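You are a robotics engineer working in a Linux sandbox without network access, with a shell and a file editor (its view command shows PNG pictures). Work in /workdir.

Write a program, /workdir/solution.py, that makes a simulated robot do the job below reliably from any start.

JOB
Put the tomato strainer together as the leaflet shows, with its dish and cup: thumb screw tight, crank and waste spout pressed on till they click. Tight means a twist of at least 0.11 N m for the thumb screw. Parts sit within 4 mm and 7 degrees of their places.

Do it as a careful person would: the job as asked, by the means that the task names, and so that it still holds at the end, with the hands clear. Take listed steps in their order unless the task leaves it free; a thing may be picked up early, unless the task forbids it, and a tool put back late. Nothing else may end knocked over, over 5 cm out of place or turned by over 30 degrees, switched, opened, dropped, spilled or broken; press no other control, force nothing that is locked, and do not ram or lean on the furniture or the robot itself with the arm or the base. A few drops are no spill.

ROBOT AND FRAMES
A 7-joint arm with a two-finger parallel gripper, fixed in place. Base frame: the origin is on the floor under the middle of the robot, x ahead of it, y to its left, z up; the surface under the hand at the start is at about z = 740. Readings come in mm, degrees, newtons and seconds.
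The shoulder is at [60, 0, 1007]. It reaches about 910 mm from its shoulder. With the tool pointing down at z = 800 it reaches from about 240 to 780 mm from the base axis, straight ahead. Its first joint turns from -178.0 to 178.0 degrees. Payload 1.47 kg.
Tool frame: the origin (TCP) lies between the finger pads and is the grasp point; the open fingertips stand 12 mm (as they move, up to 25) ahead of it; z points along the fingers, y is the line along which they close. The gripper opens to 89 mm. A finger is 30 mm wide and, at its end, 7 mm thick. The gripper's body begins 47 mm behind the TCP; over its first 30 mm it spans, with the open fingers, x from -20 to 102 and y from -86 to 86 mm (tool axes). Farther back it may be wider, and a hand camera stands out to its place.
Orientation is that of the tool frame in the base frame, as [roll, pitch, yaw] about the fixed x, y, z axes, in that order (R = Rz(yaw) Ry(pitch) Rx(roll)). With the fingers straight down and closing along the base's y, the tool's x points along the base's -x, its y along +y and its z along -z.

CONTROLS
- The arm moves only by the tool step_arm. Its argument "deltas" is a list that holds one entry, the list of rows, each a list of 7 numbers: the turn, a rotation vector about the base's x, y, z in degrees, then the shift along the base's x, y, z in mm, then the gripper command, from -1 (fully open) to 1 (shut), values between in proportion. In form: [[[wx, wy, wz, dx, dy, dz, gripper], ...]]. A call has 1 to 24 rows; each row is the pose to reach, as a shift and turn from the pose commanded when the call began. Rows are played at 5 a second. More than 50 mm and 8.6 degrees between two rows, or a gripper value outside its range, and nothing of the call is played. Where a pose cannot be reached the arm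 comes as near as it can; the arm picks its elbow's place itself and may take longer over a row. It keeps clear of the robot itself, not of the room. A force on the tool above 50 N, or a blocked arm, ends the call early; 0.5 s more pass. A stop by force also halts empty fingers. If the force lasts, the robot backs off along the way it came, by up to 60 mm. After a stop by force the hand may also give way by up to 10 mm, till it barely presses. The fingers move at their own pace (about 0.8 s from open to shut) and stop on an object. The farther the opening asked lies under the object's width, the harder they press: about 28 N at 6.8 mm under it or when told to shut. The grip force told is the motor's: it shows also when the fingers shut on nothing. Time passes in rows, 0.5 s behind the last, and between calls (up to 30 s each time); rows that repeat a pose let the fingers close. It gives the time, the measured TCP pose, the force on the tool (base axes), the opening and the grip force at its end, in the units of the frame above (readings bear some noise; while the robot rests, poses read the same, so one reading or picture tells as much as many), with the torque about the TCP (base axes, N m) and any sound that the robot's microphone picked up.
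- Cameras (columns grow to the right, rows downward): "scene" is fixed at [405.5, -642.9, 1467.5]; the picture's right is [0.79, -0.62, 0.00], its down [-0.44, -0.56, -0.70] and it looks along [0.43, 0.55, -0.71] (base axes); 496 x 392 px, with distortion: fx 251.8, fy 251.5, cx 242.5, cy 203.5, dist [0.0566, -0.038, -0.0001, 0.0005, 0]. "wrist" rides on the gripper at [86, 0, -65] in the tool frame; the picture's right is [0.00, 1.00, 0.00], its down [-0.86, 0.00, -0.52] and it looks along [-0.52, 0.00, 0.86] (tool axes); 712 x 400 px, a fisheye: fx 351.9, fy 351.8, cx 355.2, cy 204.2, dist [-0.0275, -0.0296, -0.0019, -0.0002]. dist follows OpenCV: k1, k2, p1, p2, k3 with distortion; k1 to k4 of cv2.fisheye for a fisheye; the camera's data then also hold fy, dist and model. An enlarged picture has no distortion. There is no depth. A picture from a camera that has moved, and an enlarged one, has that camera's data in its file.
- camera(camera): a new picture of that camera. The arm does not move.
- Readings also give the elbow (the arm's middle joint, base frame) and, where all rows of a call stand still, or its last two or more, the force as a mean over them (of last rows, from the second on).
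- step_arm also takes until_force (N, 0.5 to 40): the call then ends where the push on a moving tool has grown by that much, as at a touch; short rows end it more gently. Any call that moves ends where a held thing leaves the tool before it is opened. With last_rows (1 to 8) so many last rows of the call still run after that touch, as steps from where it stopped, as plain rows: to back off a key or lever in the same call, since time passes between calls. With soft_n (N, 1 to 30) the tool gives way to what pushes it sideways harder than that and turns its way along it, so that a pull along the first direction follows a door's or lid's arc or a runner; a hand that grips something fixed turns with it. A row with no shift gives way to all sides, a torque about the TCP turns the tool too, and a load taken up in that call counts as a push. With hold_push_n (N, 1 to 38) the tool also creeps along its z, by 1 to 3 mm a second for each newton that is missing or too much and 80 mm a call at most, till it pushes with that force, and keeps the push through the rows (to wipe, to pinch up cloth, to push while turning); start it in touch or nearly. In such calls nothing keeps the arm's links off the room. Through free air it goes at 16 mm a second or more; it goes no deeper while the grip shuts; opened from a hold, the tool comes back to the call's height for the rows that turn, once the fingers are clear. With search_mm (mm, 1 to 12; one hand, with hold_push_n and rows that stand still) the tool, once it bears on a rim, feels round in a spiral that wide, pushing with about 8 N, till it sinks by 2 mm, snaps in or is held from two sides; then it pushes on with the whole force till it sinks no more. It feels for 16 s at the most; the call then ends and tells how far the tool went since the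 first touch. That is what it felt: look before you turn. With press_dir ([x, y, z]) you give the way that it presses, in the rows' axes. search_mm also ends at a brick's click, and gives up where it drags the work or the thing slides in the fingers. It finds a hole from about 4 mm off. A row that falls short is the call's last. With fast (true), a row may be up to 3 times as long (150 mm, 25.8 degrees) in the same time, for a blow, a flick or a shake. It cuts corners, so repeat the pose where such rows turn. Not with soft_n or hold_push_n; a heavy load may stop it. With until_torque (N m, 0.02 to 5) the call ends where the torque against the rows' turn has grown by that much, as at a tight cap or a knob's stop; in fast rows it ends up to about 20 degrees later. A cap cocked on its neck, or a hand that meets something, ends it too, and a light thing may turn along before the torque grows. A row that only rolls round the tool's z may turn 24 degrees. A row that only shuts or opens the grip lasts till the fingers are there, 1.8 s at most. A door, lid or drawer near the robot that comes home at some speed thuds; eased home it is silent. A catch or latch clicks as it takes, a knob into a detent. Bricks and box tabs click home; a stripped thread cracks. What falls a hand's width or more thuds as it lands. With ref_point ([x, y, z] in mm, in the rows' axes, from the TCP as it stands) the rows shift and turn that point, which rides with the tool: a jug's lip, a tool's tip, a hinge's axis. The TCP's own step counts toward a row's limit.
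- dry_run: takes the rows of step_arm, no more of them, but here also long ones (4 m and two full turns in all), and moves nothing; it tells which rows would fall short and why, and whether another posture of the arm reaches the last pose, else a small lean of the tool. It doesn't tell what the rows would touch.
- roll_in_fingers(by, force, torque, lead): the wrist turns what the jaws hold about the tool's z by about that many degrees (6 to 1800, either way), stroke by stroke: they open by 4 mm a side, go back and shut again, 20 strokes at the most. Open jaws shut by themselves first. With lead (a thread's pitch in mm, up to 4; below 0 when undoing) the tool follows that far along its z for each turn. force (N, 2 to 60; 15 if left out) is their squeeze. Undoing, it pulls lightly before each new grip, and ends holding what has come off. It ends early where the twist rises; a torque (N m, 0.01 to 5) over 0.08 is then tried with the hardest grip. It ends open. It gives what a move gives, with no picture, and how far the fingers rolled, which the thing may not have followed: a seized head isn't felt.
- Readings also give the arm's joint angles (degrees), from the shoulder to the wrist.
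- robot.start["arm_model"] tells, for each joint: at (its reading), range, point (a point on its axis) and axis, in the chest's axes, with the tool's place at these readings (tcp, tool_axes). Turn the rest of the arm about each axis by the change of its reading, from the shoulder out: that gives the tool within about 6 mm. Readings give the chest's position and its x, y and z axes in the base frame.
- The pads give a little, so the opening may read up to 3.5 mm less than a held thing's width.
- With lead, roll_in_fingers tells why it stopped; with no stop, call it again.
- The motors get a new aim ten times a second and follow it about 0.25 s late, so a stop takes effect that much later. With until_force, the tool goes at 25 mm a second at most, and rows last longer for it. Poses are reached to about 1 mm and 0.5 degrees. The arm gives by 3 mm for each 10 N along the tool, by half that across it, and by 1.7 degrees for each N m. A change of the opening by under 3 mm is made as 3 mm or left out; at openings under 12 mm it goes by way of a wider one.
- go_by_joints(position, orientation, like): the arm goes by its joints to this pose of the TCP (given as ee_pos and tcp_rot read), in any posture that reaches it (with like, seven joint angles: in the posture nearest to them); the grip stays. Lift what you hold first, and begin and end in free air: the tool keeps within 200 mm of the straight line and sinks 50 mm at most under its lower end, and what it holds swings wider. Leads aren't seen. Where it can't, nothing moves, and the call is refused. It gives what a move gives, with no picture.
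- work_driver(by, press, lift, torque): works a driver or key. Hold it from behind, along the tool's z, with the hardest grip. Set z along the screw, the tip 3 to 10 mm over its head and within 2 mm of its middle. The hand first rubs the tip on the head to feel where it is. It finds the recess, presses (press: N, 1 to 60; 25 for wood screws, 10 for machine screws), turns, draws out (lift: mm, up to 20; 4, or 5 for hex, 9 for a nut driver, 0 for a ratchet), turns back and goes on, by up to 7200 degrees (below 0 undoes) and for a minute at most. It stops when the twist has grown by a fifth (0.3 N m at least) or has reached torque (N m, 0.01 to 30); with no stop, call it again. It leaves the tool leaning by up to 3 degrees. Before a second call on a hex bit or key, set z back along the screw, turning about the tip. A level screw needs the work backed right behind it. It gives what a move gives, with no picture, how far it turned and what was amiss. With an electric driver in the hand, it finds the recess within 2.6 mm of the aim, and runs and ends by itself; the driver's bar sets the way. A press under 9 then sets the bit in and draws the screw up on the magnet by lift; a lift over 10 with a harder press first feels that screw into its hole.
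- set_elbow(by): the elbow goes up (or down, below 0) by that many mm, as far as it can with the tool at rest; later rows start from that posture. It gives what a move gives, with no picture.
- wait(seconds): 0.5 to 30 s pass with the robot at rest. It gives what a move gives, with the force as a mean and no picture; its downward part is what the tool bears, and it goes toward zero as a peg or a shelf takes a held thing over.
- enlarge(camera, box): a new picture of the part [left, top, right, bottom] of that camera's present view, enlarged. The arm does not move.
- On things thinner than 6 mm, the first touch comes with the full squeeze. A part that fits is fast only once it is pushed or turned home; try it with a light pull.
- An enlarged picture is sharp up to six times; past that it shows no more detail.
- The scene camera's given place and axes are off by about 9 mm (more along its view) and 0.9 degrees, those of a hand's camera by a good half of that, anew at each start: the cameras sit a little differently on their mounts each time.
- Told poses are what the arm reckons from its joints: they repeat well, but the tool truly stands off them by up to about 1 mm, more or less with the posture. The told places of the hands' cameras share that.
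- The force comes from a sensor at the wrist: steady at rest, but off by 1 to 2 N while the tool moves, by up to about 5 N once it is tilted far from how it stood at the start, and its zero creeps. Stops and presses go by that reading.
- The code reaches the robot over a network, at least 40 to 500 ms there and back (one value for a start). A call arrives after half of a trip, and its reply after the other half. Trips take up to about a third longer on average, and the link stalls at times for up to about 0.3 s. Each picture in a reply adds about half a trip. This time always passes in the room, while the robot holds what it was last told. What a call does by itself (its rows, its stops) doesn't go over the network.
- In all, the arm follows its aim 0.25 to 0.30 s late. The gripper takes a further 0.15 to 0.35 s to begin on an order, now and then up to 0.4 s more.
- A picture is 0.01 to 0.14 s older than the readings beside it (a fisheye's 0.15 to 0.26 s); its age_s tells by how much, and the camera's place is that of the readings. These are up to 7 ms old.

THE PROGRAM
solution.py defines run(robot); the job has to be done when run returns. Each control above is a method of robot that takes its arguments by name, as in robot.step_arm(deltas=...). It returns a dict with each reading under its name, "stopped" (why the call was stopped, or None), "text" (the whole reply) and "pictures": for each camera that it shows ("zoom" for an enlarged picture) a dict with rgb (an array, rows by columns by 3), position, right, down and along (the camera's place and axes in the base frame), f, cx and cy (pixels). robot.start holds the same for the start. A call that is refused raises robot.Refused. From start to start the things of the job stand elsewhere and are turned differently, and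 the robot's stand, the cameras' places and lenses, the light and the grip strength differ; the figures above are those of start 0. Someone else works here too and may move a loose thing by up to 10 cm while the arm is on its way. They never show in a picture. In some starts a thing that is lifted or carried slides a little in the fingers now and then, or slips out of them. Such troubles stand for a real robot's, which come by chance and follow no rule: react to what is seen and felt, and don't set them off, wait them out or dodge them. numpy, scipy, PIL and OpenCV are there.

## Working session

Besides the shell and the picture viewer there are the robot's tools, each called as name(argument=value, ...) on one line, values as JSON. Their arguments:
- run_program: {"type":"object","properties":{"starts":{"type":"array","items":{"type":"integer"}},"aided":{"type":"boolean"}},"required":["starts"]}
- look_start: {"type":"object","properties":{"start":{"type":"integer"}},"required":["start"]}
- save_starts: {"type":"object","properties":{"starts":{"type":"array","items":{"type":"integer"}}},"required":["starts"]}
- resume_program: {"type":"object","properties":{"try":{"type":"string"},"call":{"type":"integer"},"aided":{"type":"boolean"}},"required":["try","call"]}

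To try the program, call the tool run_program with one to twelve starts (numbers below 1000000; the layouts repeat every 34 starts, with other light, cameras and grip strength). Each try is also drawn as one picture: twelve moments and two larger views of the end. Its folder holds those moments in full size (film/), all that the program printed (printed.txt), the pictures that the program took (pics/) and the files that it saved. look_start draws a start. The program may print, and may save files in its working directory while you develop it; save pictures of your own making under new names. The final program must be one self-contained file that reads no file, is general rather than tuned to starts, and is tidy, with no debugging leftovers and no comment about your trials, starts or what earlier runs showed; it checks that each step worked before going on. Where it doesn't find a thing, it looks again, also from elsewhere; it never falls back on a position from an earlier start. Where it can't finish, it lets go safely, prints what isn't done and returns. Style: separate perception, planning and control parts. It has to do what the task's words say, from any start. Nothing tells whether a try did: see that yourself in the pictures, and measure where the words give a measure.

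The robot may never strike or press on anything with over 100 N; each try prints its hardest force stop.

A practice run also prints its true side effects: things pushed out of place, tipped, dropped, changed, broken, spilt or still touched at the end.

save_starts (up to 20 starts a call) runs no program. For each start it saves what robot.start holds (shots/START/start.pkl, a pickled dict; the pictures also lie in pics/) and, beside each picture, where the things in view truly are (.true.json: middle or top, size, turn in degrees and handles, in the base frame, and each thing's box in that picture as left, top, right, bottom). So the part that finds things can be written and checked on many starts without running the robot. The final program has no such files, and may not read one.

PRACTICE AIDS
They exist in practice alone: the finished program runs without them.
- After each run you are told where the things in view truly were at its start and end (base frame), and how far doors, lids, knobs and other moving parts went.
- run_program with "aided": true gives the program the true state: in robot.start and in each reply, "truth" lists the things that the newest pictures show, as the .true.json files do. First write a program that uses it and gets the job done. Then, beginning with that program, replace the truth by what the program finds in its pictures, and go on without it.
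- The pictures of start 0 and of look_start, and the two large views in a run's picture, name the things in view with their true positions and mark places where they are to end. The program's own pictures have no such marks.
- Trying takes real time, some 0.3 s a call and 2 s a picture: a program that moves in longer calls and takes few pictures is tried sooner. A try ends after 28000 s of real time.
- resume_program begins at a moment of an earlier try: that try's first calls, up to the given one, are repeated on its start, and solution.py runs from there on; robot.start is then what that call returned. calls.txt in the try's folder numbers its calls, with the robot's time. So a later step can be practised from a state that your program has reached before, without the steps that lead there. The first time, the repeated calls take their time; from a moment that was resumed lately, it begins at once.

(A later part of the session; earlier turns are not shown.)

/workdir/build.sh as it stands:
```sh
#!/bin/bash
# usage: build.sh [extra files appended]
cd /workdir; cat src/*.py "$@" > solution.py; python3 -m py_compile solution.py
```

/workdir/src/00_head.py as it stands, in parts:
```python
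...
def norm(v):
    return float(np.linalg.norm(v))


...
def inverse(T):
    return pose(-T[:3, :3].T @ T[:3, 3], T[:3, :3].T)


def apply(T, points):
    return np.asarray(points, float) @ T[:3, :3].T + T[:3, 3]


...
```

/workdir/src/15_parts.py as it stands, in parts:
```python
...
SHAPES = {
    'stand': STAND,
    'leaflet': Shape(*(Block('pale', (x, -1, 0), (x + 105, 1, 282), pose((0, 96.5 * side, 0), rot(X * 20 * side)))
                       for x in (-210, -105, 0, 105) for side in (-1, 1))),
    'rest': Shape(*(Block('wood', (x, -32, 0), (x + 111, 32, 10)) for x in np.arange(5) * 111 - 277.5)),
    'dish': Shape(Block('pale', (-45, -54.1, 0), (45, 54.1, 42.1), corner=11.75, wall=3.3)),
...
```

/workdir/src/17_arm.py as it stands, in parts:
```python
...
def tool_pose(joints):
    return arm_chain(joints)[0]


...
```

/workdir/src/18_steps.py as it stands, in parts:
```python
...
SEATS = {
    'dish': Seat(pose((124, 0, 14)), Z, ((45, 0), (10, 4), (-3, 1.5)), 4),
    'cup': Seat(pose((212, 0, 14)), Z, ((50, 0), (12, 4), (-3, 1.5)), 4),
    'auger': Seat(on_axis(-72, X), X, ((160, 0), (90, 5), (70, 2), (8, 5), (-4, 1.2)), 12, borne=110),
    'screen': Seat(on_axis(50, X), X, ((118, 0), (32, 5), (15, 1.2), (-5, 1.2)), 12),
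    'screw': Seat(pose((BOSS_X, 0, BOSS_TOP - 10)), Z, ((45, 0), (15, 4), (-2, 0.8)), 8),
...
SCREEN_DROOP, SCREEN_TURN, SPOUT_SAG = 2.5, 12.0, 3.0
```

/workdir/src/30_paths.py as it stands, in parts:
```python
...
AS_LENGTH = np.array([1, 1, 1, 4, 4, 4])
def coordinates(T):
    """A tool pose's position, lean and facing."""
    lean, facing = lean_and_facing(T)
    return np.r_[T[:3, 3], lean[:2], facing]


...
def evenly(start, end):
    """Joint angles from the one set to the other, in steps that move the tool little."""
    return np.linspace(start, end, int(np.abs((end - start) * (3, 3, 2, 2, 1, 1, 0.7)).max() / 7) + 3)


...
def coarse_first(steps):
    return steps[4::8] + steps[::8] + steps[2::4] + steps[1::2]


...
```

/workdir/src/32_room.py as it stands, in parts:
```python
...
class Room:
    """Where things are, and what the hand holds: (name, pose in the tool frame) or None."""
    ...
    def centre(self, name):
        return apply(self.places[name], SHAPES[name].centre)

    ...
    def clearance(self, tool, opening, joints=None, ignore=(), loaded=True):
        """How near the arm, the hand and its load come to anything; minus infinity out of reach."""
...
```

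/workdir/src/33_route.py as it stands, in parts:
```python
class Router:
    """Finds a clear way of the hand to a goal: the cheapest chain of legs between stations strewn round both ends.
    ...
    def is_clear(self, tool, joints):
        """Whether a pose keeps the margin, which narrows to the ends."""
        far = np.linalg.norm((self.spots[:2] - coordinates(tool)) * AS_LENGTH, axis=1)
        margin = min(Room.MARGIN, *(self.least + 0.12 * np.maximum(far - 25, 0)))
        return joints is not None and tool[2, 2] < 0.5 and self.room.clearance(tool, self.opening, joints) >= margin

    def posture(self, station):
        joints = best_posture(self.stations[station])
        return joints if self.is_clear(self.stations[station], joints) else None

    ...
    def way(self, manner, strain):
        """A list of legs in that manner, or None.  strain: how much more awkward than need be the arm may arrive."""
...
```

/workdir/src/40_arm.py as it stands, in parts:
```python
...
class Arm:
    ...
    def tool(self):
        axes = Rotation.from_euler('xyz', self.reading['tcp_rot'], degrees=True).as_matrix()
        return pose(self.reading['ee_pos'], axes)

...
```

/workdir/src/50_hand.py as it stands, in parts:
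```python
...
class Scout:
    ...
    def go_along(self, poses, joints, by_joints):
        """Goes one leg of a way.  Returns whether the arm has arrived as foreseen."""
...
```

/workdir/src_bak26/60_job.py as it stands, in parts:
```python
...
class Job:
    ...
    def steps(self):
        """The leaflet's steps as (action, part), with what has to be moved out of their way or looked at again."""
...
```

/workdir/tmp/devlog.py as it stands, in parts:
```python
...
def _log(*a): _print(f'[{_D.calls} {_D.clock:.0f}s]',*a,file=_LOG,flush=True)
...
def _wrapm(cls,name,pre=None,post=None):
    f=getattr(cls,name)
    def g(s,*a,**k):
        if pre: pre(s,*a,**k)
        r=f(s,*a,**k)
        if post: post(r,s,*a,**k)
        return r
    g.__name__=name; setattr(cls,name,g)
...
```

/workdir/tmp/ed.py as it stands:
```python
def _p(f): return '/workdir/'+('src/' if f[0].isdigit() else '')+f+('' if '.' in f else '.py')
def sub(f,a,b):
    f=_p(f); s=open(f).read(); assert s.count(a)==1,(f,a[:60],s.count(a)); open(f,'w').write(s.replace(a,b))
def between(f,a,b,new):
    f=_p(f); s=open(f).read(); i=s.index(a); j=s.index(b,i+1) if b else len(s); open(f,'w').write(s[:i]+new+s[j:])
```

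```bash
cd /workdir; cat src/35_plan.py src/18_steps.py
```

```text
# =============================================================================
# Planning: where to look from, how to take a part and how to put it down
# =============================================================================

HOVER = 60.0


def cheapest(candidates, surcharge, least=0.0):
    """The best of some (cost, item) pairs, given a surcharge that is slow to reckon and seldom under least."""
    best = np.inf, None
    for cost, item in sorted(candidates, key=itemgetter(0)):
        if cost + least >= best[0]:
            break
        best = min(best, (cost + surcharge(item), item), key=itemgetter(0))
    return best


def spun(T, direction, count):
    """T turned about its own z in equal steps, from where that direction of it points most nearly down."""
    down = -T[2, :3]
    first = heading(down) - heading(direction) if count > 2 and min(norm(down[:2]), norm(direction[:2])) > 0.2 else 0
    return [T @ pose(axes=rot(Z * (first + step * 360 / count))) for step in range(count)]


def bother(tool, near=None):
    """A first guess at how unhandy a tool pose is; with near, also how far it is from that pose."""
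    lean, facing = lean_and_facing(tool)
    cost = 0.15 * norm(lean) + 0.06 * abs(wrapped(facing - heading(tool[:3, 3]))) + (np.inf if norm(lean) > 95 else 0)
    if near is not None:
        cost += 0.6 * turn_between(tool, near) + 0.2 * norm((tool - near)[:2, 3])
    return cost


def comes_from_above(tool):
    return tool[2, 2] < -0.3 and abs(tool[2, 1]) < 0.6


def over_table(tool, opening):
    """How much more room than it needs the hand has over the table."""
    return apply(tool, hand_skin(round(opening)))[:, 2].min() - TABLE - 0.8


def ways_to_lay(name, grip, opening):
    """Costs and poses in which the hand, at that pose in a part's frame, can leave it on or just over the table."""
    ways = []
    for rank, tilt in enumerate(TILTS[name]):
        spins = spun(resting(name, tilt), grip[:3, 2], 16 if SHAPES[name].round and tilt % 180 else 1)
        for T in spins[:2] + spins[15:]:
            lift = max(0.2 - over_table(T @ grip, opening), 0)
            if comes_from_above(T @ grip) and lift < 10:
                cost = 110 * rank + 0.3 * angle_between((T @ grip)[:3, 2], -Z) + 12 * lift
                ways.append((cost, shifted(T, Z * lift)))
    T = on_table(name, pose(axes=tool_axes(0)) @ inverse(grip))
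    return ways or [(400, shifted(T, Z * max(0.2 - over_table(T @ grip, opening), 0)))]


def above(out):
    """From where a part is lined up with its seat to where it arrives: a level way in is begun from above."""
    return Z * 45 * (1 - abs(out[2]))


class Planner:
    """Chooses tool poses that the arm reaches at ease and that keep the hand clear."""
    REGRIP, TOO_HIDDEN = 150.0, 0.6

    def __init__(self, room):
        self.room = room
        self.seat_costs = {}
        self.failed_grasps = []
        self.layings = Counter()
        self.kept_free = []  # points that the hand has to get at, from the robot's side

    def trouble(self, tools, opening, ignore=(), least=1.0, bend=38.0):
        """What it costs to be at all these tool poses; infinite if one is out of reach or not clear.

        least: the gap that the hand has to keep; bend: how far the elbow has to stay bent.
        """
        strain, gap = 0.0, np.inf
        for tool in tools:
            joints = best_posture(tool) if over_table(tool, opening) > 0 else None
            if joints is None or joints[3] < bend:
                return np.inf
            strain = max(strain, awkwardness(joints)[0] + 60 * is_cramped(joints))
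            gap = min(gap, self.room.clearance(tool, opening, joints, ('table', *ignore), loaded=False))
            if gap < least:
                return np.inf
        return 0.6 * strain + 2 * max(7 - gap, 0)

    def vantage(self, mount, target, distance, facing=None, lean=31.0, name=None):
        """A tool pose whose camera looks at the target from about that far, facing and lean; or None.

        name: a part that is to be in plain view.
        """
        facing = heading(target) if facing is None else facing
        wanted = tool_axes(facing, lean)
        others = [tool_axes(facing + turn, tip, towards)
                  for turn in (0, 25, -25, 50, -50, 90, -90, 135, -135)
                  for tip in (0, 15, 30, 45, 60, 75) for towards in (None, heading(target))]
        candidates = []
        for R, more in product([wanted] + others, (0, 50, 110)):
            ray = R @ mount[:3, :3] @ rot(X * 8)[:, 2]
            tool = pose(target - (distance + more) * ray - R @ mount[:3, 3], R)
            candidates.append((0.5 * turn_between(R, wanted) + 0.25 * more, tool))
        return cheapest(candidates, lambda tool: 0.3 * self.trouble([tool], FULL_OPENING, least=Room.MARGIN + 5)
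                        + (200 * self.room.hidden_share(name, tool) if name else 0))[1]

    def seating(self, name, held, home, opening, near=None, **limits):
        """The cost and the tool pose that put a part, held so, at its home."""
        seat, grip = SEATS[name], inverse(held)
        out = self.room.places['stand'][:3, :3] @ seat.out
        tools = [T @ grip for T in spun(home, grip[:3, 2], 2 if name == 'dish' else 24)
                 if name != 'crank' or T[2, 0] < 0.6]  # a crank that points steeply up would stay up
        shifts = (0 * Z, Z * HOVER, out * seat.lead / 2, out * seat.lead + above(out))
        return cheapest([(bother(tool, near), tool) for tool in tools], lambda tool: self.trouble(
            [shifted(tool, shift) for shift in shifts], opening, (name,), **limits))

    def foreseen_seating(self, name, grip, home):
        """What it costs to seat a part with this grip, with some room for a part that sits a little askew."""
        return (np.inf if grip.makeshift else
                self.seating(name, inverse(grip.tool), home, grip.release, least=2, bend=44)[0])

    def onward(self, name, grip, home):
        if grip not in self.seat_costs:
            self.seat_costs[grip] = self.foreseen_seating(name, grip, home)
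        return self.seat_costs[grip]

    def seating_grip(self, name, home):
        """Some grip with which a part can be seated; or None."""
        return next((grip for grip in GRIPS[name] if self.foreseen_seating(name, grip, home) < np.inf), None)

    def straightening(self, home):
        """The tool pose with the open fingers on either side of the hanging crank's handle; or None."""
        out = heading(home[:3, 2])
        tools = [pose(apply(home, (68, 0, 58)), rot(bearing(out) * -roll) @ tool_axes(out + turn, tip, out))
                 @ pose(Z * (6 - fingertip(24)))
                 for turn, tip, roll in product((0, 180), (-30, -15, 0, 15), (0, 10, 20))]
        return cheapest([(bother(tool), tool) for tool in tools], lambda tool: self.trouble(
            [tool, shifted(tool, Z * 45), shifted(tool, Z * 90)], 60, ('crank',), 5))[1]

    def pressing(self, point, out):
        """The tool pose with the shut fingers hanging before a point that faces out; or None."""
        tools = [pose(point + out * 27, tool_axes(heading(out) + turn, tip, heading(point)))
                 @ pose(Z * (7 - fingertip(0))) for turn, tip in product((0, 90, -90), (0, 20))]
        return cheapest([(bother(tool), tool) for tool in tools], lambda tool: self.trouble(
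            [tool, shifted(tool, Z * HOVER), shifted(tool, -out * 27)], 0, ('crank', 'auger'), 4))[1]

    def grasp(self, name, place, home, near=None, regrip=True, least=1.0):
        """The cost and the (grip, tool pose) to take a part for its home, or else to lay it out anew."""
        is_cradled = self.room.is_over('rest', apply(place, SHAPES[name].centre), 5)
        ignore = ('rest',) if is_cradled else ()

        def surcharge(item):
            grip, tool = item
            if self.seat_costs.get(grip) == np.inf and not regrip:
                return np.inf
            way_down = [grip.drawn_back(tool, far) for far in (0, HOVER, 15, 35)]
            cost = self.trouble(way_down, grip.opening, ignore, least, bend=36)
            if cost == np.inf:
                return cost
            cost += 40 * sum(is_near(tool, failed @ pose(axes=rot(Z * turn)), 15, 18)
                             for failed, turn in product(self.failed_grasps, (0, 180))) ** 2
            cost += 40 * (self.room.hidden_share(name, way_down[1]) > self.TOO_HIDDEN)
            if self.onward(name, grip, home) < np.inf:
                return cost + self.seat_costs[grip]
            ways = ways_to_lay(name, grip.tool, grip.opening) if regrip else []
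            return cost + self.REGRIP * (1 + self.layings[name]) + min((way[0] for way in ways), default=np.inf)

        candidates = [(grip, T @ grip.tool) for grip in GRIPS[name]
                      for T in spun(place, grip.approach, {'dish': 2, 'crank': 1}.get(name, 24))]
        with self.room.supposing({name: place}):
            return cheapest([(grip.cost + bother(tool, near) + 90 * abs(tool[2, 1]), (grip, tool))
                             for grip, tool in candidates
                             if comes_from_above(tool) and not (is_cradled and abs(tool[2, 1]) > 0.3)], surcharge)

    def hindrance(self, plan, point, loose):
        """The nearest of the loose parts round a point that have to go before plan finds something; or None."""
        def is_free_without(others):
            with self.room.supposing(dict.fromkeys(others)):
                return plan() is not None

        distances = {other: norm(self.room.centre(other) - point) for other in loose}
        others = sorted((other for other in loose if distances[other] < 300), key=distances.get)
        if not others or not is_free_without(others):
            return None
        for other in others[::-1]:
            if len(others) > 1 and is_free_without(set(others) - {other}):
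                others.remove(other)
        return others[0]

    def room_at(self, name, points, enough):
        """How much room a part at these points leaves to other things, to the work and to the table's edge."""
        room = self.room
        lanes = [np.linalg.norm((points - point * share)[:, :2], axis=1).min() - 110
                 for point in self.kept_free for share in (0.7, 0.85, 1)]
        return min(room.gap(points, ('table', name), enough), room.from_work_space(points) + 10,
                   min(room.from_table_edge(point) for point in points) - 50, *lanes)

    def free_spots(self, name, radius, near):
        """Costs and points of the table with room for a part's radius and for the hand; a few, well apart."""
        spots, picked = [], []
        for x, y in product(range(0, 900, 25), range(-800, 900, 25)):
            spot, far, wanted = np.array([x, y, TABLE + 8]), np.hypot(x, y), radius + 60
            if 380 < far < 830 and self.room.from_table_edge(spot) > 0:
                free = self.room_at(name, np.array([spot, spot + Z * 60]), wanted)
                if free > radius + 18:
                    spots.append((0.04 * abs(far - 560) + 0.15 * max(far - 720, 0) + 0.1 * norm(spot - near)
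                                  + 0.7 * (wanted - free), spot))
        for cost, spot in sorted(spots, key=itemgetter(0)):
            if len(picked) < 8 and all(norm(spot - other) > 90 for _, other in picked):
                picked.append((cost, spot))
        return picked

    def laying(self, name, held, near, home, opening):
        """The tool pose that lays a part, held so, on the table where it is handy; or None."""
        grip, shape, candidates = inverse(held), SHAPES[name], []
        self.layings[name] += 1
        ways = ways_to_lay(name, grip, opening)
        radius = np.linalg.norm((shape.points - shape.centre) @ min(ways, key=itemgetter(0))[1][:2, :3].T, axis=1).max()
        spots = self.free_spots(name, min(radius, 60), near)
        for (unhandy, way), (cost, spot), yaw in product(ways, spots, range(0, 360, 30)):
            centre = apply(way, shape.centre)
            T = shifted(turned(way, Z * yaw, centre), (spot - centre) * (1, 1, 0))
            candidates.append((cost + unhandy + 3 * bother(T @ grip), T))
        easiest = min(2 * self.REGRIP, *(other.cost + self.onward(name, other, home) for other in GRIPS[name]))

        def surcharge(T):
            if self.room_at(name, apply(T, part_skin(name)), 15) < 15:
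                return np.inf
            cost = self.trouble([shifted(T @ grip, Z * lift) for lift in (0, HOVER)], opening, (name,))
            return cost if cost == np.inf else cost + min(self.grasp(name, T, home, regrip=False)[0], 2 * self.REGRIP)

        T = cheapest(candidates, surcharge, least=easiest + 40)[1]
        return None if T is None else T @ grip


# =============================================================================
# Models: how the parts are held, and where they go
# =============================================================================

class Grip:
    """The tool's pose in a part's frame, with the fingers closed on a point of it.

    The fingers close along one direction and reach past the point along another (approach); pitch
    swings the hand about the first, and the point then lies to the leading corner of the pads, by
    aside at the most.  squeeze is the opening asked for when holding, and slack how much wider than
    the part the fingers come.  A makeshift grip serves only to lay the part out anew.  The hand comes
    and goes upright, or if aslant, along its fingers.
    """
    HALF_PAD = 15.0

    def __init__(self, point, closing, approach, width, reach, pitch, cost, slack,
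                 squeeze=0, aside=15, makeshift=False, aslant=False):
        self.approach, self.width, self.squeeze = approach, width, squeeze
        self.makeshift, self.aslant = makeshift, aslant
        self.opening, self.release = width + slack, width + min(slack, 14)
        self.cost = cost + 0.25 * abs(pitch) + 5 * (20 - slack)
        z = rot(closing * pitch) @ approach
        x = np.cross(closing, z)
        aside = np.clip(self.HALF_PAD - 0.7 * reach, 0, aside) * min(abs(pitch) / 30, 1)
        depth = (reach - (self.HALF_PAD - aside) * abs(x @ approach)) / (z @ approach)
        self.tool = pose(point + z * (depth - fingertip(width)) - x * aside * np.sign(x @ approach), axes_from(z, x))

    def drawn_back(self, tool, far):
        return shifted(tool, far * (-tool[:3, 2] if self.aslant else Z))


def grips(point, closing, approach, width, reach, pitches, costs=(0, 0), **more):
    """Grips for some pitches, with the camera on the one side and on the other."""
    return [Grip(np.array(point, float), side * closing, approach, width, reach, side * pitch, cost, slack, **more)
            for slack in (20, 9) for pitch in pitches for side, cost in zip((1, -1), costs)]


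def across(station, width, reach, pitches, costs=(0, 0), **more):
    """Grips across a round part.  A pitch swings the hand to its +z; the first cost is for the camera there."""
    return grips((0, 0, station), Y, -X, width, reach, [-pitch for pitch in pitches], costs, **more)


def from_end(station, end, width, reach, pitches, cost=0, **more):
    """Grips across a round part from its +z or -z end."""
    return grips((0, 0, station), Y, -end * Z, width, reach, pitches, (cost, cost), **more)


def last_resort(width, *points, turns=(90,)):
    """Shallow grips from many sides, round axes along z through the points, for a part that lies in a corner."""
    return [grip for point, turn in product(points, turns) for approach in (bearing(turn + 90), Z, -Z)
            for grip in grips(point, bearing(turn), approach, width, 4.5, (0, 20, -20, 40, -40), (60, 60),
                              squeeze=width - 5, makeshift=True, aslant=True)]


GRIPS = {
    'dish': (grips((0, 52, 32), Y, -Z, 3.8, 14, (0, 20, -20, 40, -40))
             + grips((43, 0, 32), X, -Z, 3.8, 14, (0, 20, -20, 40, -40), (5, 5))),
    'cup': (from_end(47, 1, 55, 18, (0, 20, 40, 55)) + across(30, 53, 14, (0, 30, -30, -50), (40, 40))
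            + from_end(10, -1, 51, 10, (30, 50), 40)),
    'auger': (across(170, 30, 12, (0, 20, 35), (0, 60)) + across(170, 30, 12, (-25, 50), (50, 70))
              + across(95, 37, 12, (0, 30, -30), makeshift=True)
              + across(25, 10, 6, (0, -30), (60, 60), makeshift=True)),
    'screen': (across(62, 38, 10, (0, 20, 35), (0, 60)) + across(80, 34, 10, (0, 45, 60, -30), (50, 70))
               + across(15, 49.5, 10, (0, -30, -50), makeshift=True) + last_resort(26, Z * 102)),
    'screw': (across(31, 24.5, 10, (45, 30, 22, 15), (70, 0))
              + across(31, 24.5, 10, (0, -12, -22, -32, -45, -60), (20, 0))
              + grips((0, 0, 19), Z, -X, 38, 10, (0, 22, -22, 30, -30, 40, -40), makeshift=True)
              + across(3, 5.6, 6, (0, -20, -35), (30, 30), makeshift=True)
              + [grip for z in (20, 31, 42) for grip in across(z, 24.5, 9, (0, 7, -7), (60, 60), makeshift=True)]
              + from_end(28, -1, 24.5, 8, (55, 62), aside=7, makeshift=True) + last_resort(24.5, Z * 31)),
    'bushing': (across(27.5, 31, 4.5, (0,), (0, 60), squeeze=28.5)
                + from_end(16, 1, 31, 5.5, (60, 45, 30), 30, squeeze=28.5)
                + across(15, 31, 9, (0, 30, -30, -45, -60), squeeze=27, makeshift=True)
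                + from_end(12, -1, 31, 7.5, (0, 30, 45, 55, 62), squeeze=27, aside=7, makeshift=True)
                + from_end(17, 1, 31, 12, (0, 30, 45), squeeze=27, makeshift=True)
                + grips((0, 0, 10.5), Z, -X, 21, 7, (0,), (30, 30), squeeze=18, makeshift=True)
                + last_resort(32, Z * 15)),
    'crank': (grips((35, 0, 21.6), Z, -Y, 6.7, 6.5, (0, 12, -12, 25, -25, 40, -40), (0, 25))
              + grips((68, 0, 48), X, -Y, 22, 7, (0, 30, -30), makeshift=True)
              + grips((0, 0, 1), X, -Y, 22, 7, (0,), (30, 30), makeshift=True)
              + grips((35, 0, 21.6), -Z, Y, 6.7, 6.5, (0, 12, -12, 25, -25, 40, -40), (0, 25))
              + grips((68, 0, 48), X, Y, 22, 7, (0, 30, -30), makeshift=True)
              + grips((0, 0, 1), X, Y, 22, 7, (0,), (30, 30), makeshift=True)
              + last_resort(22, (68, 0, 58), Z * 8, turns=range(0, 360, 30))),
    'spout': (across(27, 36, 6, (0,), (0, 30)) + across(30, 36, 12, (25, 45, 60, -25, -45, -60), (10, 30))
              + grips((0, 0, 25), Z, -X, 50, 7, (0,), (30, 30), makeshift=True) + last_resort(36, Z * 8, Z * 42)),
    'hopper': (grips((56, 0, 80), X, -Z, 5, 10, (0, 20, -20, 35, -35, 50, -50))
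               + across(8, 48, 12, (0, -12), makeshift=True) + across(4.5, 48, 14, (-25,), makeshift=True)
               + from_end(8, -1, 36, 6, (0,), makeshift=True)),
    'plunger': (from_end(120, 1, 31.5, 12, (0, 20, 35, 50)) + across(120, 31.5, 11, (30, 0, -30), (20, 20))
                + across(70, 22, 8, (0, 30, -30, 50, -50), makeshift=True)
                + last_resort(27, Z * 8) + last_resort(31.5, Z * 121)),
}


class Seat:
    """A part's place in the stand's frame, and the way there.

    out: the direction from which it comes; legs: (distance from its place, mm a row), the first
    being where it is still free; push: the force (N) at which it is taken to have met something;
    borne: where along its z the seat bears it.
    """

    def __init__(self, home, out, legs, push, borne=15.0, snaps=False):
        self.home, self.out, self.legs, self.push, self.snaps = home, out, legs, push, snaps
        self.lead, self.borne = legs[0][0], Z * borne


def on_axis(x, direction):
    return pose((x, 0, AXIS_HEIGHT), axes_from(direction, -Z))


# In the leaflet's order.
SEATS = {
    'dish': Seat(pose((124, 0, 14)), Z, ((45, 0), (10, 4), (-3, 1.5)), 4),
    'cup': Seat(pose((212, 0, 14)), Z, ((50, 0), (12, 4), (-3, 1.5)), 4),
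    'auger': Seat(on_axis(-72, X), X, ((160, 0), (90, 5), (70, 2), (8, 5), (-4, 1.2)), 12, borne=110),
    'screen': Seat(on_axis(50, X), X, ((118, 0), (32, 5), (15, 1.2), (-5, 1.2)), 12),
    'screw': Seat(pose((BOSS_X, 0, BOSS_TOP - 10)), Z, ((45, 0), (15, 4), (-2, 0.8)), 8),
    'bushing': Seat(on_axis(-31, -X), -X, ((48, 0), (32, 1.5), (12, 3), (-3, 1)), 9),
    'crank': Seat(on_axis(-53, -X), -X, ((27, 0), (13, 1.5), (5, 2), (-4, 1)), 9, snaps=True),
    'spout': Seat(on_axis(149, X), X, ((22, 0), (-4, 1.2)), 12, snaps=True),
    'hopper': Seat(pose((0, 0, THROAT_TOP - 15)), Z, ((45, 0), (20, 4), (-3, 1.2)), 6),
    'plunger': Seat(pose((0, 0, THROAT_TOP - 17)), Z, ((115, 0), (34, 5), (20, 1.5), (7, 3), (-3, 1.2)), 5, borne=40),
}
SCREW_TRAVEL, SCREW_PITCH, SCREW_TWIST = 6.0, 1.0, 0.2
SCREEN_DROOP, SCREEN_TURN, SPOUT_SAG = 2.5, 12.0, 3.0
```

```bash
cd /workdir/tmp; cat > e64.py <<'EOF'
from ed import sub
sub('33_route', '''    def is_clear(self, tool, joints):
        """Whether a pose keeps the margin, which narrows to the ends."""
        far = np.linalg.norm((self.spots[:2] - coordinates(tool)) * AS_LENGTH, axis=1)
        margin = min(Room.MARGIN, *(self.least + 0.12 * np.maximum(far - 25, 0)))
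        return joints is not None and tool[2, 2] < 0.5 and self.room.clearance(tool, self.opening, joints) >= margin
''', '''    def is_clear(self, tool, joints, share=1.0):
        """Whether a pose keeps that share of the margin, which narrows to the ends."""
        far = np.linalg.norm((self.spots[:2] - coordinates(tool)) * AS_LENGTH, axis=1)
        margin = min(Room.MARGIN, *(self.least + 0.12 * np.maximum(far - 25, 0)))
        return (joints is not None and tool[2, 2] < 0.5
                and self.room.clearance(tool, self.opening, joints) >= min(margin, share * margin))

    def may_swing(self, start, end, share=1.0):
        """Whether the way is clear on which the joints turn evenly from the one posture to the other."""
        return all(self.is_clear(tool_pose(angles), angles, share) for angles in coarse_first(evenly(start, end)[1:-1]))
''')
sub('33_route', '''        if not all(self.is_clear(*step) for step in coarse_first(steps[1:-1])):
            return None
        return [([T], angles, True) for T, angles in ends]
''', '''        return [([T], angles, True) for T, angles in ends] if self.may_swing(joints, self.posture(station)) else None
''')
sub('50_hand', '''            legs = Router(room, arm.tool, arm.joints, goal, arm.gap, self.chance).way(manner, strain)
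            with suppress(arm.robot.Refused):
                if legs and all(self.go_along(*leg) for leg in legs):
''', '''            router = Router(room, arm.tool, arm.joints, goal, arm.gap, self.chance)
            legs = router.way(manner, strain)
            with suppress(arm.robot.Refused):
                if legs and all(self.go_along(router, *leg) for leg in legs):
''')
sub('50_hand', '''    def go_along(self, poses, joints, by_joints):
        """Goes one leg of a way.  Returns whether the arm has arrived as foreseen."""
        arm, target = self.arm, poses[-1]
''', '''    def go_along(self, router, poses, joints, by_joints):
        """Goes one leg of a way, if it is clear from the arm's true posture.  Returns whether it ends as foreseen."""
        arm, target = self.arm, poses[-1]
        if by_joints and not router.may_swing(arm.joints, joints, share=0.6):
            return False
''')
sub('60_job', '''        level = apply(self.room.places['stand'] @ SEATS[name].home, SHAPES[name].centre)
''', '''        level = self.room.places['stand'] @ SEATS[name].home
''')
sub('60_job', '''            if norm(self.room.centre(name) - level) < SPOUT_SAG + 0.2 * turns:
''', '''            sag = apply(inverse(level), self.room.centre(name)) - SHAPES[name].centre
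            if norm(sag * (1, 1, 0.5)) < SPOUT_SAG + 0.2 * turns:  # the click already vouches for its depth
''')
EOF
python3 e64.py; cd ..; awk 'length>120' src/*.py; grep -n "go_along" tmp/*.py | head; cat tmp/devlog.py; cat tmp/cfg.py; ./build.sh tmp/devlog.py; nproc
```

```text
tmp/e64.py:25:                if legs and all(self.go_along(*leg) for leg in legs):
tmp/e64.py:29:                if legs and all(self.go_along(router, *leg) for leg in legs):
tmp/e64.py:31:sub('50_hand', '''    def go_along(self, poses, joints, by_joints):
tmp/e64.py:34:''', '''    def go_along(self, router, poses, joints, by_joints):


# ---------------------------------------------------------------- dev logging
import pickle as _pk, time as _tm, traceback as _tb, os as _os
np.set_printoptions(precision=1, suppress=True, linewidth=200)
RESUME = globals().get('RESUME'); STOP_AFTER = globals().get('STOP_AFTER'); ONLY = globals().get('ONLY')
_NM={'pulp dish':'dish','skins cup':'cup','strainer auger':'auger','strainer screen':'screen','shaft bushing':'bushing','strainer hopper':'hopper','strainer plunger':'plunger','thumb screw':'screw','strainer crank':'crank','waste spout':'spout','drying rest':'rest','peg block':'block','tomato strainer leaflet':'leaflet'}
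class _D: calls=0; clock=0.0; truth={}; n=0; job=None; t0=_tm.process_time()
def _six(T): return np.r_[T[:3,3],rotvec(T[:3,:3])]
def _desc(T):
    if T is None: return 'None'
    l,f=lean_and_facing(T); return f'{T[:3,3].round()} lean {norm(l):.0f}>{heading(T[:3,2]):.0f} face {f:.0f}'
_LOG=open('log.txt','w'); _print=print
def _log(*a): _print(f'[{_D.calls} {_D.clock:.0f}s]',*a,file=_LOG,flush=True)
def print(*a):
    _log('PRINT',*a)
    if 'is in its place' not in a[0]: _print(a[0][:60] if 'Traceback' not in a[0] else a[0][-400:])
class _Robot:
    def __init__(s,r): s.r=r; s.start=r.start; s.Refused=r.Refused
    def __getattr__(s,name):
        def call(**k):
            try: rep=getattr(s.r,name)(**k)
            except s.r.Refused as e:
                _log('REFUSED',name,str(e)[:60],np.array(k.get('position',[])).round(),np.array(k.get('like',[])).round(),'from',_D.job.arm.tool[:3,3].round(),_D.job.arm.joints.round()); raise
            _D.calls+=1; _D.clock=rep.get('clock',_D.clock)
            h=[l for l in rep['text'].splitlines() if 'heard' in l]
            if rep.get('stopped') or h: _log('  ',name,str(rep.get('stopped')).replace('the force on the tool changed by as much as was asked; the commanded pose','force')[:(25 if 'as was asked;' in str(rep.get('stopped')) else 150)],h,'F',np.array(rep.get('ft_force',[0]*3)),'gap',rep.get('finger_gap'))
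            tr=rep.get('truth') or []
            if rep.get('pictures'):
                for t in (tr.get('things',[]) if isinstance(tr,dict) else tr):
                    n=_NM.get(t['name'],t['name']); old=_D.truth.get(n); _D.truth[n]=t
                    if old and n!=getattr(_D,'cur',None) and norm(np.array(old['centre'])-t['centre'])>4: _log('   TRUTH moved',n,old['centre'],'->',t['centre'],t['yaw'],t['tilt'])
            return rep
        return call
def _overlay(v,items,size=480):
    im=v.rgb[:,:,::-1].copy(); s=size/max(v.size); im=cv2.resize(im,None,fx=s,fy=s,interpolation=cv2.INTER_AREA)
    for sh,T in items:
        p,_=sh.edges(T,v.eye,7/v.scale_at(apply(T,sh.centre)))
        for c,pl in v.covers:
            if c is not sh and type(sh) is Shape or c is v.covers[0][0]: p=p[~c.hides(pl,p,v.eye)]
        u=v.project(p)
        for q in (u[v.holds(u)]+0.5)*s-0.5: cv2.circle(im,(int(q[0]*16),int(q[1]*16)),10,(255,0,255),-1,cv2.LINE_AA,4)
    return im
def _save(tag,v,items,size=480):
    cv2.imwrite(f'o{_D.calls:04d}_{tag}.jpg',_overlay(v,items,size),[cv2.IMWRITE_JPEG_QUALITY,88])
def _dump(tag,*x): _pk.dump(x,open(f'd{_D.calls:04d}_{tag}.pkl','wb'))
def _slim(v):
    import copy; w=copy.copy(v); w.__dict__={k:x for k,x in v.__dict__.items() if k not in('lab','colours','rgb','covers')}
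    nm={id(s):n for n,s in SHAPES.items()}
    return dict(w.__dict__,png=cv2.imencode('.png',v.rgb)[1],gap=_D.job.arm.gap,covers=[(nm[id(c)],T) for c,T in v.covers[1:]])
def _err(n,T):
    t=_D.truth.get(n); return '' if not t else f"err {apply(T,SHAPES[n].centre)-t['centre']} (true {t['centre']} {t['yaw']}/{t['tilt']})"
def _wrapf(name,post):
    f=globals()[name]
    def g(*a,**k):
        r=f(*a,**k); post(r,*a,**k); return r
    globals()[name]=g
def _wrapm(cls,name,pre=None,post=None):
    f=getattr(cls,name)
    def g(s,*a,**k):
        if pre: pre(s,*a,**k)
        r=f(s,*a,**k)
        if post: post(r,s,*a,**k)
        return r
    g.__name__=name; setattr(cls,name,g)
def _p_lying(r,n,guess,views,free=False):
    _log(f'   lying {n} q={r[0]:.2f} moved {(r[1]-guess)[:3,3]} {turn_between(r[1],guess):.0f}deg',_err(n,r[1])); _save('lying_'+n,views[0],[(SHAPES[n],r[1])]); _dump('lying_'+n,guess,[_slim(v) for v in views],r)
def _p_held(r,n,held,view):
    gap=_D.job.arm.gap
    _log(f'   held {n} q={r[0]:.2f} gap {gap} change {_six(r[1]@inverse(held))}',_err(n,view.tool@r[1])); _save('held_'+n,view,[(SHAPES[n],view.tool@r[1])]); _dump('held_'+n,held,[_slim(view)],r)
def _p_seated(r,n,guess,views):
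    _log(f'   seated {n} q={r[0]:.2f} offsets {np.array(_D.job.fitter.offsets(n,r[1]))} in stand {_six(inverse(_D.job.room.places["stand"])@r[1])[:3]}',_err(n,r[1])); _save('seated_'+n,views[0],[(SHAPES[n],r[1])]); _dump('seated_'+n,guess,[_slim(v) for v in views],r)
def _p_any(r,n,guesses,views):
    _log(f'   anyhow {n} q={r[0]:.2f} z {r[1][:3,2].round(2).tolist()}',_err(n,r[1])); _dump('any_'+n,guesses,[_slim(v) for v in views],r)
    for i,v in enumerate(views): _save(f'any{i}_'+n,v,[(SHAPES[n],r[1])])
_wrapf('sight_anyhow',_p_any); _wrapf('sight_lying',_p_lying); _wrapf('sight_held',_p_held); _wrapf('sight_seated',_p_seated)
def _p_cal(r,stand,mount,views):
    _log('   stand',_six(r[1]),'mount',_six(inverse(mount)@r[2]).round(2).tolist(),'agree',[round(float(agreement(STAND,r[1],[v])),2) for v in views])
    for i,v in enumerate(views): _save(f'cal{i}',v,[(STAND,r[1])])
_wrapf('sight_stand_and_mount',_p_cal)
def _p_spot(r,s,names,views):
    if 'screw' in names:
        _log('   table',s.room.table[:,0].min(0),s.room.table[:,0].max(0))
        _log('   spotted',' '.join(f"{n}:"+(f"{norm(s.room.centre(n)-_D.truth[n]['centre']):.0f}" if n in _D.truth else '?') if n in s.room.places else n+':NONE' for n in names))
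        for i,v in enumerate(views): _save(f'survey{i}',v,[(SHAPES[n],T) for n,T in s.room.places.items()],712)
        _dump('survey',[_slim(v) for v in views],dict(s.room.places),dict(_D.truth))
_wrapm(Scout,'spot_all',post=_p_spot)
_wrapm(Scout,'stand_from_here',post=lambda r,s,near:_log('   stand from here',apply(r@inverse(s.room.places['stand']),near)-near))
_wrapm(Scout,'search',pre=lambda s,n,last,likely:_log(' search',n,last[:3,3],len(likely)))
_wrapm(Scout,'confirm',post=lambda r,s,n,T,likely:_log('   confirm',n,T[:3,3],r))
_wrapm(Scout,'inspect_from',pre=lambda s,T,n:s.room.hidden_share(n,T)>0.25 and _log(f'   hidden {n} {s.room.hidden_share(n,T):.2f}'))
def _p_route(r,s,manner,strain):
    start,goal=s.stations[:2]
    if r is None: _dump('noroute',s.room.places,s.room.load,s.room.table,start,s.joints,goal,s.opening,0); _log('   NO ROUTE',manner.__name__,strain,_desc(start),'->',_desc(goal),s.least.round())
    elif s.room.load: _log('   carry',manner.__name__,' > '.join(f"{apply(T@s.room.load[1],SHAPES[s.room.load[0]].centre).round()[:2]} h{s.height(T):.0f}" for T in [start]+[l[0][-1] for l in r]))
_wrapm(Router,'way',post=_p_route)
def _p_grasp(r,s,n,place,home,near=None,regrip=True,**k):
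    if regrip: _log(f'  grasp {n} cost {r[0]:.0f}',k or '',*((f'#{GRIPS[n].index(r[1][0])}',_desc(r[1][1])) if r[1] else ()))
_wrapm(Planner,'grasp',post=_p_grasp)
_wrapm(Planner,'laying',post=lambda r,s,n,*a:_log('  laying',n,_desc(r)))
_wrapm(Fitter,'take',post=lambda r,s,n:_log('  took',n,'gap',s.arm.gap,s.arm.reading['finger_force']))
def _p_push(r,s,n,tool,lead):
    _log('  push',n,r,f'short by {(s.arm.tool-tool)[:3,3]@s.way_out(n):.1f}',_desc(tool),'F',s.arm.force,'gap',s.arm.gap,'j',s.arm.joints.round())
_wrapm(Fitter,'push_home',post=_p_push)
_wrapm(Fitter,'tighten_screw',post=lambda r,s,n:_log('  tighten',r))
_wrapm(Arm,'roll',post=lambda r,s,*a:_log('   roll',[l for l in s.reading['text'].splitlines() if 'roll' in l.lower()][:2],s.tool[:3,3]))
_wrapm(Fitter,'hang_crank',pre=lambda s,n:_log('  hang crank',f"{angle_between(s.room.places['crank'][:3,0],-Z):.1f}"),post=lambda r,s,n:_log('  hung',r,f"{angle_between(s.room.places['crank'][:3,0],-Z):.1f}"))
def _p_persist(s,action,n,**k):
    _D.cur=n; e=s.scout.eyes
    _log('STEP',action.__name__,n,f'cpu {_tm.process_time()-_D.t0:.0f}')
    _pk.dump(dict(lens=e.lens,mount=e.mount,told=e.told_mount,tone=e.tone,table=s.room.table,places=s.room.places,load=s.room.load,grip=GRIPS[s.room.load[0]].index(s.fitter.grip) if s.room.load else None,opening=s.arm.opening,done=s.done,clicked=s.fitter.clicked,calls=_D.calls,truth=_D.truth),open(f's{_D.calls:04d}_{n}.state','wb'))
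    if STOP_AFTER and STOP_AFTER in s.done+['survey']: raise SystemExit
_wrapm(Job,'persist',pre=_p_persist)
_Job_init=Job.__init__
def _init(s,robot):
    global SEATS
    d=_pk.load(open('/workdir/runs/'+RESUME,'rb')) if RESUME else None
    if d: robot.start=dict(robot.start,pictures={'wrist':d['lens']})
    _Job_init(s,robot); _D.job=s
    if d:
        e=s.scout.eyes; e.mount,e.told_mount,e.tone=d['mount'],d['told'],d['tone']; s.room.places=d['places']; s.room.table=d['table']; s.room.load=d['load']; s.fitter.grip=d.get('grip') is not None and GRIPS[d['load'][0]][d['grip']]; s.arm.opening=d['opening']; _D.calls=d['calls']; _D.truth=d['truth']
        for n in globals().get('FORGET',()): s.room.places.pop(n,None)
        s.fitter.clicked=d.get('clicked',globals().get('CLICKED',set()))
        s.scout.survey=lambda:None; p=s.persist
        s.persist=lambda a,n,**k: True if n in d['done'] and n not in s.done else p(a,n,**k)
Job.__init__=_init
def _traced(name):
    f=getattr(Job,name)
    def g(s):
        try: return f(s)
        except Mishap: raise
        except Exception: print('Traceback '+_tb.format_exc()[-900:]); raise
    g.__name__=name; setattr(Job,name,g)
for _n in ('work','empty_hand','withdraw'): _traced(_n)
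_run=run
def run(robot):
    try: _run(_Robot(robot))
    except SystemExit: _log('stopped for dev')
    except Exception: print('Traceback '+_tb.format_exc()[-900:])
    _log(f'END cpu {_tm.process_time()-_D.t0:.0f}')
def _p_follow(r,s,poses,**k):
    if not r and poses and not is_near(s.tool,poses[-1],4,3): _log('   SHORT',_desc(poses[-1]),'got',_desc(s.tool),s.joints.round(),s.reading['text'][:160].replace('\n',' '))
_wrapm(Arm,'follow',post=_p_follow)
def _p_swing(r,s,T,j):
    if not is_near(s.tool,T,4,3) or np.abs(s.joints-j).max()>25: _log('   SWING off',_desc(T),'got',_desc(s.tool),s.joints.round(),'wanted',j.round())
_wrapm(Arm,'swing',post=_p_swing)

_wrapm(Fitter,'level_spout',post=lambda r,s,n:_log('  levelled',r,apply(inverse(s.room.places['stand']),s.room.centre('spout'))-(174,0,104.8)))
DROP_P=0.33
DROP_SEED=7
DROP_ROWS=(1,16)
2
```

```bash
cd /workdir; cat >> tmp/devlog.py <<'EOF'
_wrapm(Router,'may_swing',post=lambda r,s,a,b,share=1.0:share<1 and not r and _log('   SWING called off',a.round(),b.round()))
EOF
./build.sh tmp/devlog.py; cd tmp; sed -n 80,140p sim.py; (OMP_NUM_THREADS=1 timeout 200 python3 -u sim.py plain 0 8 16 18 > s1.txt 2>&1 & OMP_NUM_THREADS=1 timeout 200 python3 -u sim.py plain 10 22 30 27 > s2.txt 2>&1; wait); cat s1.txt s2.txt
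```

```text
            if strain==np.inf:
                log.append(f'NO ROUTE {manner.__name__} {desc(start)} -> {desc(goal)} {s.least.round()} load {room.load and room.load[0]}')
                pickle.dump((room.places,room.load,room.table,start,s.joints,goal,s.opening,0),open('/workdir/tmp/noroute.pkl','wb'))
        elif os.environ.get('V') and room.load:
            builtins.print('  ',room.load[0],manner.__name__,f'{time.time()-t:.1f}s',' > '.join(f"{apply(T@room.load[1],SHAPES[room.load[0]].centre).round()[:2]} h{s.height(T):.0f}" for T in [start]+[l[0][-1] for l in r]))
        if r and room.load and os.environ.get('EXPO'):
            P=path_through([start]+[T for l in r for T in l[0]],30); n,held=room.load
            h=np.array([apply(T@held,SHAPES[n].points)[:,2].min()-TABLE for T in P]); sev=np.clip((h-45)/70,0,1)
            builtins.print('EXPO',n,len(P),round(sev.sum(),2),round(sev[:8].sum(),2),round(time.time()-t,2))
        return r
    Router.way=way; job.rt=0
    def survey():
        sc.overlook((600,0)); sc.overlook(apply(room.places['stand'],sc.FAR_SIDE),560,55)
        for spot in apply(room.places['stand'],sc.SURVEY): sc.overlook(spot)
        stand=room.places['stand']; ahead=heading(stand[:3,1])
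        for target,distance,facing,lean in CAL: sc.face(apply(stand,target),distance,ahead+facing,lean)
    sc.survey=survey
CAL=(((-10,0,110),260,90,10),((20,0,120),230,0,0),((90,0,30),400,0,31),((30,0,120),260,0,55),((50,0,110),250,-90,0))
def disturb(room,name,rng,anyhow,far=100):
    T0=room.places.pop(name); c0=apply(T0,SHAPES[name].centre)
    for _ in range(500):
        ways=attitudes(name)[name in CRADLED:]
        way=ways[rng.integers(len(ways) if name!='dish' else 1)] if anyhow else ways[0]
        T=turned(way,Z*rng.uniform(0,360),(0,0,0)) if anyhow else T0; c=c0+bearing(rng.uniform(0,360))*rng.uniform(30,far)
        T=shifted(T,(c-apply(T,SHAPES[name].centre))*(1,1,0)); pts=apply(T,part_skin(name))
        if room.gap(pts,('table',))>(1 if anyhow else 10) and min(room.from_table_edge(p) for p in pts[::15])>20: room.places[name]=T; return True
    room.places[name]=T0; return False
LOOSE=('block','hopper','dish','cup','crank','plunger','screw')
def synth(room,L,rng):
    stand=room.places['stand'][:3,3]
    for n in LOOSE: room.places.pop(n,None)
    for n in LOOSE:
        for _ in range(3000):
            P=L[rng.choice(sorted(L))][0]
            if n not in P: continue
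            c=apply(P[n],SHAPES[n].centre)
            if n=='screw' and P[n][0,3]-P['stand'][0,3]>250: continue
            c=c-P['stand'][:3,3]+stand+rng.normal(0,60 if n not in('block','crank') else 25,3)
            T=P[n] if n=='block' else turned(P[n],Z*(rng.normal(0,12) if n=='crank' else rng.uniform(0,360)),(0,0,0))
            T=shifted(T,(c-apply(T,SHAPES[n].centre))*(1,1,0)); pts=apply(T,part_skin(n))
            if 380<norm(c[:2])<(915 if n=='hopper' else 875) and room.gap(pts*(1,1,0)+Z*750,('table',))>(12 if n in('hopper','cup','crank') else 25) and room.gap(pts,('table',))>12 and min(room.from_table_edge(p) for p in pts[::9])>12 and not room.is_over('leaflet',c,20): room.places[n]=T; break
        else: raise SystemExit('no place for '+n)
def play(L,mode,seed,only=None):

    keys=sorted(L); s=keys[seed%len(keys)]; rng=np.random.default_rng(seed); log=[]
    job=Job(FakeRobot()); room=job.room; room.places={k:v.copy() for k,v in L[s][0].items()}; room.table=L[s][1]; patch(job,log)
    dev.print=lambda m:log.append(m) if 'is in its place' not in m else None
    if mode=='synth' or os.environ.get('SYNTH'): synth(room,L,rng)
    pickle.dump((room.places,room.table),open(f'/tmp/lay_{mode}{seed}.pkl','wb'))
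    if mode!='plain':
        p0=job.persist; did=set()
        def persist(action,n,**k):
            if n not in did and action.__name__ =='fit' and (mode!='moved' or n not in CRADLED) and (only is None or n in only):
                did.add(n); mode=='synth' or disturb(room,n,rng,mode=='dropped' or n in CRADLED); T=room.places[n]; job.now=f'{n} at {room.centre(n).round()} z {T[:3,2].round(2)}'
                k0=len(log); keep=(dict(room.places),room.table,job.arm.T,job.arm.q)
                try: ok=p0(action,n,**k)
                except SystemExit as e: log.append(str(e)); ok=False
                if not ok:
                    pickle.dump(keep,open(f'/tmp/fail_{mode}{seed}_{n}.pkl','wb'))
                    log[k0:]=['FAIL '+job.now+': '+' | '.join(dict.fromkeys(log[k0:]))[:330]]
                    room.load=None; job.arm.width=None; room.places[n]=job.fitter.home(n); job.arm.T=pose((450,0,1100),tool_axes(0)); job.arm.q=best_posture(job.arm.T)
Traceback (most recent call last):
  File "/workdir/tmp/sim.py", line 153, in <module>
    for seed in sys.argv[2:]: play(L,sys.argv[1],int(seed),only and only.split(','))
                              ~~~~^^^^^^^^^^^^^^^^^^^^^^^^^^^^^^^^^^^^^^^^^^^^^^^^^^
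  File "/workdir/tmp/sim.py", line 146, in play
    try: job.work(); job.withdraw()
         ~~~~~~~~^^
  File "/workdir/src/60_job.py", line 430, in work
    self.scout.survey()
    ~~~~~~~~~~~~~~~~~^^
  File "/workdir/tmp/sim.py", line 92, in survey
    sc.overlook((600,0)); sc.overlook(apply(room.places['stand'],sc.FAR_SIDE),560,55)
    ~~~~~~~~~~~^^^^^^^^^
  File "/workdir/src/50_hand.py", line 89, in overlook
    self.face(np.array([*spot[:2], TABLE]), distance, ahead + wrapped(heading(spot) - ahead) / 3, lean)
    ~~~~~~~~~^^^^^^^^^^^^^^^^^^^^^^^^^^^^^^^^^^^^^^^^^^^^^^^^^^^^^^^^^^^^^^^^^^^^^^^^^^^^^^^^^^^^^^^^^^
  File "/workdir/src/50_hand.py", line 85, in face
    self.go(self.planner.vantage(self.eyes.mount, target, distance, facing, lean, name))
    ~~~~~~~^^^^^^^^^^^^^^^^^^^^^^^^^^^^^^^^^^^^^^^^^^^^^^^^^^^^^^^^^^^^^^^^^^^^^^^^^^^^^
  File "/workdir/src/50_hand.py", line 67, in go
    legs = router.way(manner, strain)
  File "/workdir/tmp/sim.py", line 77, in way
    t=time.time(); r=WAY(s,manner,strain); start,goal=s.stations[:2]; job.rt+=time.time()-t
                     ~~~^^^^^^^^^^^^^^^^^
  File "/workdir/src/33_route.py", line 116, in way
    if not chain or (not blocked and legs(chain)):
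                                     ~~~~^^^^^^^
  File "/workdir/src/33_route.py", line 106, in legs
    more = (Router.line if is_step else manner)(self, before[-1][1] if before else self.joints, b)
  File "/workdir/src/33_route.py", line 86, in swing
    return [([T], angles, True) for T, angles in ends] if self.may_swing(joints, self.posture(station)) else None
                                                          ~~~~~~~~~~~~~~^^^^^^^^^^^^^^^^^^^^^^^^^^^^^^^
  File "/workdir/src/33_route.py", line 57, in may_swing
    return all(self.is_clear(tool_pose(angles), angles, share) for angles in coarse_first(evenly(start, end)[1:-1]))
                                                                             ~~~~~~~~~~~~^^^^^^^^^^^^^^^^^^^^^^^^^^
  File "/workdir/src/30_paths.py", line 51, in coarse_first
    return steps[4::8] + steps[::8] + steps[2::4] + steps[1::2]
           ~~~~~~~~~~~~^~~~~~~~~~~~
ValueError: operands could not be broadcast together with shapes (4,7) (5,7) 
Traceback (most recent call last):
  File "/workdir/tmp/sim.py", line 153, in <module>
    for seed in sys.argv[2:]: play(L,sys.argv[1],int(seed),only and only.split(','))
                              ~~~~^^^^^^^^^^^^^^^^^^^^^^^^^^^^^^^^^^^^^^^^^^^^^^^^^^
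  File "/workdir/tmp/sim.py", line 146, in play
    try: job.work(); job.withdraw()
         ~~~~~~~~^^
  File "/workdir/src/60_job.py", line 430, in work
    self.scout.survey()
    ~~~~~~~~~~~~~~~~~^^
  File "/workdir/tmp/sim.py", line 92, in survey
    sc.overlook((600,0)); sc.overlook(apply(room.places['stand'],sc.FAR_SIDE),560,55)
    ~~~~~~~~~~~^^^^^^^^^
  File "/workdir/src/50_hand.py", line 89, in overlook
    self.face(np.array([*spot[:2], TABLE]), distance, ahead + wrapped(heading(spot) - ahead) / 3, lean)
    ~~~~~~~~~^^^^^^^^^^^^^^^^^^^^^^^^^^^^^^^^^^^^^^^^^^^^^^^^^^^^^^^^^^^^^^^^^^^^^^^^^^^^^^^^^^^^^^^^^^
  File "/workdir/src/50_hand.py", line 85, in face
    self.go(self.planner.vantage(self.eyes.mount, target, distance, facing, lean, name))
    ~~~~~~~^^^^^^^^^^^^^^^^^^^^^^^^^^^^^^^^^^^^^^^^^^^^^^^^^^^^^^^^^^^^^^^^^^^^^^^^^^^^^
  File "/workdir/src/50_hand.py", line 67, in go
    legs = router.way(manner, strain)
  File "/workdir/tmp/sim.py", line 77, in way
    t=time.time(); r=WAY(s,manner,strain); start,goal=s.stations[:2]; job.rt+=time.time()-t
                     ~~~^^^^^^^^^^^^^^^^^
  File "/workdir/src/33_route.py", line 116, in way
    if not chain or (not blocked and legs(chain)):
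                                     ~~~~^^^^^^^
  File "/workdir/src/33_route.py", line 106, in legs
    more = (Router.line if is_step else manner)(self, before[-1][1] if before else self.joints, b)
  File "/workdir/src/33_route.py", line 86, in swing
    return [([T], angles, True) for T, angles in ends] if self.may_swing(joints, self.posture(station)) else None
                                                          ~~~~~~~~~~~~~~^^^^^^^^^^^^^^^^^^^^^^^^^^^^^^^
  File "/workdir/src/33_route.py", line 57, in may_swing
    return all(self.is_clear(tool_pose(angles), angles, share) for angles in coarse_first(evenly(start, end)[1:-1]))
                                                                             ~~~~~~~~~~~~^^^^^^^^^^^^^^^^^^^^^^^^^^
  File "/workdir/src/30_paths.py", line 51, in coarse_first
    return steps[4::8] + steps[::8] + steps[2::4] + steps[1::2]
           ~~~~~~~~~~~~^~~~~~~~~~~~
ValueError: operands could not be broadcast together with shapes (4,7) (5,7) 
```

```bash
cd /workdir/tmp; cat > e65.py <<'EOF'
from ed import sub
sub('33_route', '''        return all(self.is_clear(tool_pose(angles), angles, share) for angles in coarse_first(evenly(start, end)[1:-1]))
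''', '''        steps = coarse_first(list(evenly(start, end)[1:-1]))
        return all(self.is_clear(tool_pose(angles), angles, share) for angles in steps)
''')
EOF
python3 e65.py; (OMP_NUM_THREADS=1 timeout 280 python3 -u sim.py plain 0 8 16 18 > s1.txt 2>&1 & OMP_NUM_THREADS=1 timeout 280 python3 -u sim.py plain 10 22 30 27 > s2.txt 2>&1; wait); cut -c1-250 s1.txt s2.txt
```

```text
seed 0 layout 0 done 10 57s route 19s {}
     lay screw
     lay plunger
seed 8 layout 8 done 10 48s route 17s {}
     lay screw
     lay hopper
seed 16 layout 16 done 10 48s route 16s {}
     lay plunger
     lay hopper
seed 18 layout 18 done 10 43s route 21s {}
seed 10 layout 10 done 4 16s route 7s {}
     tight screw False
     Trouble with the screw: there is no way to grip the screw.
     STOP LOST screw
seed 22 layout 22 done 10 59s route 20s {}
     lay screw
     lay plunger
seed 30 layout 30 done 5 20s route 6s {}
     lay hopper
     STOP LOST bushing
seed 27 layout 27 done 10 63s route 18s {}
     lay screw
     lay plunger
     lay hopper
```

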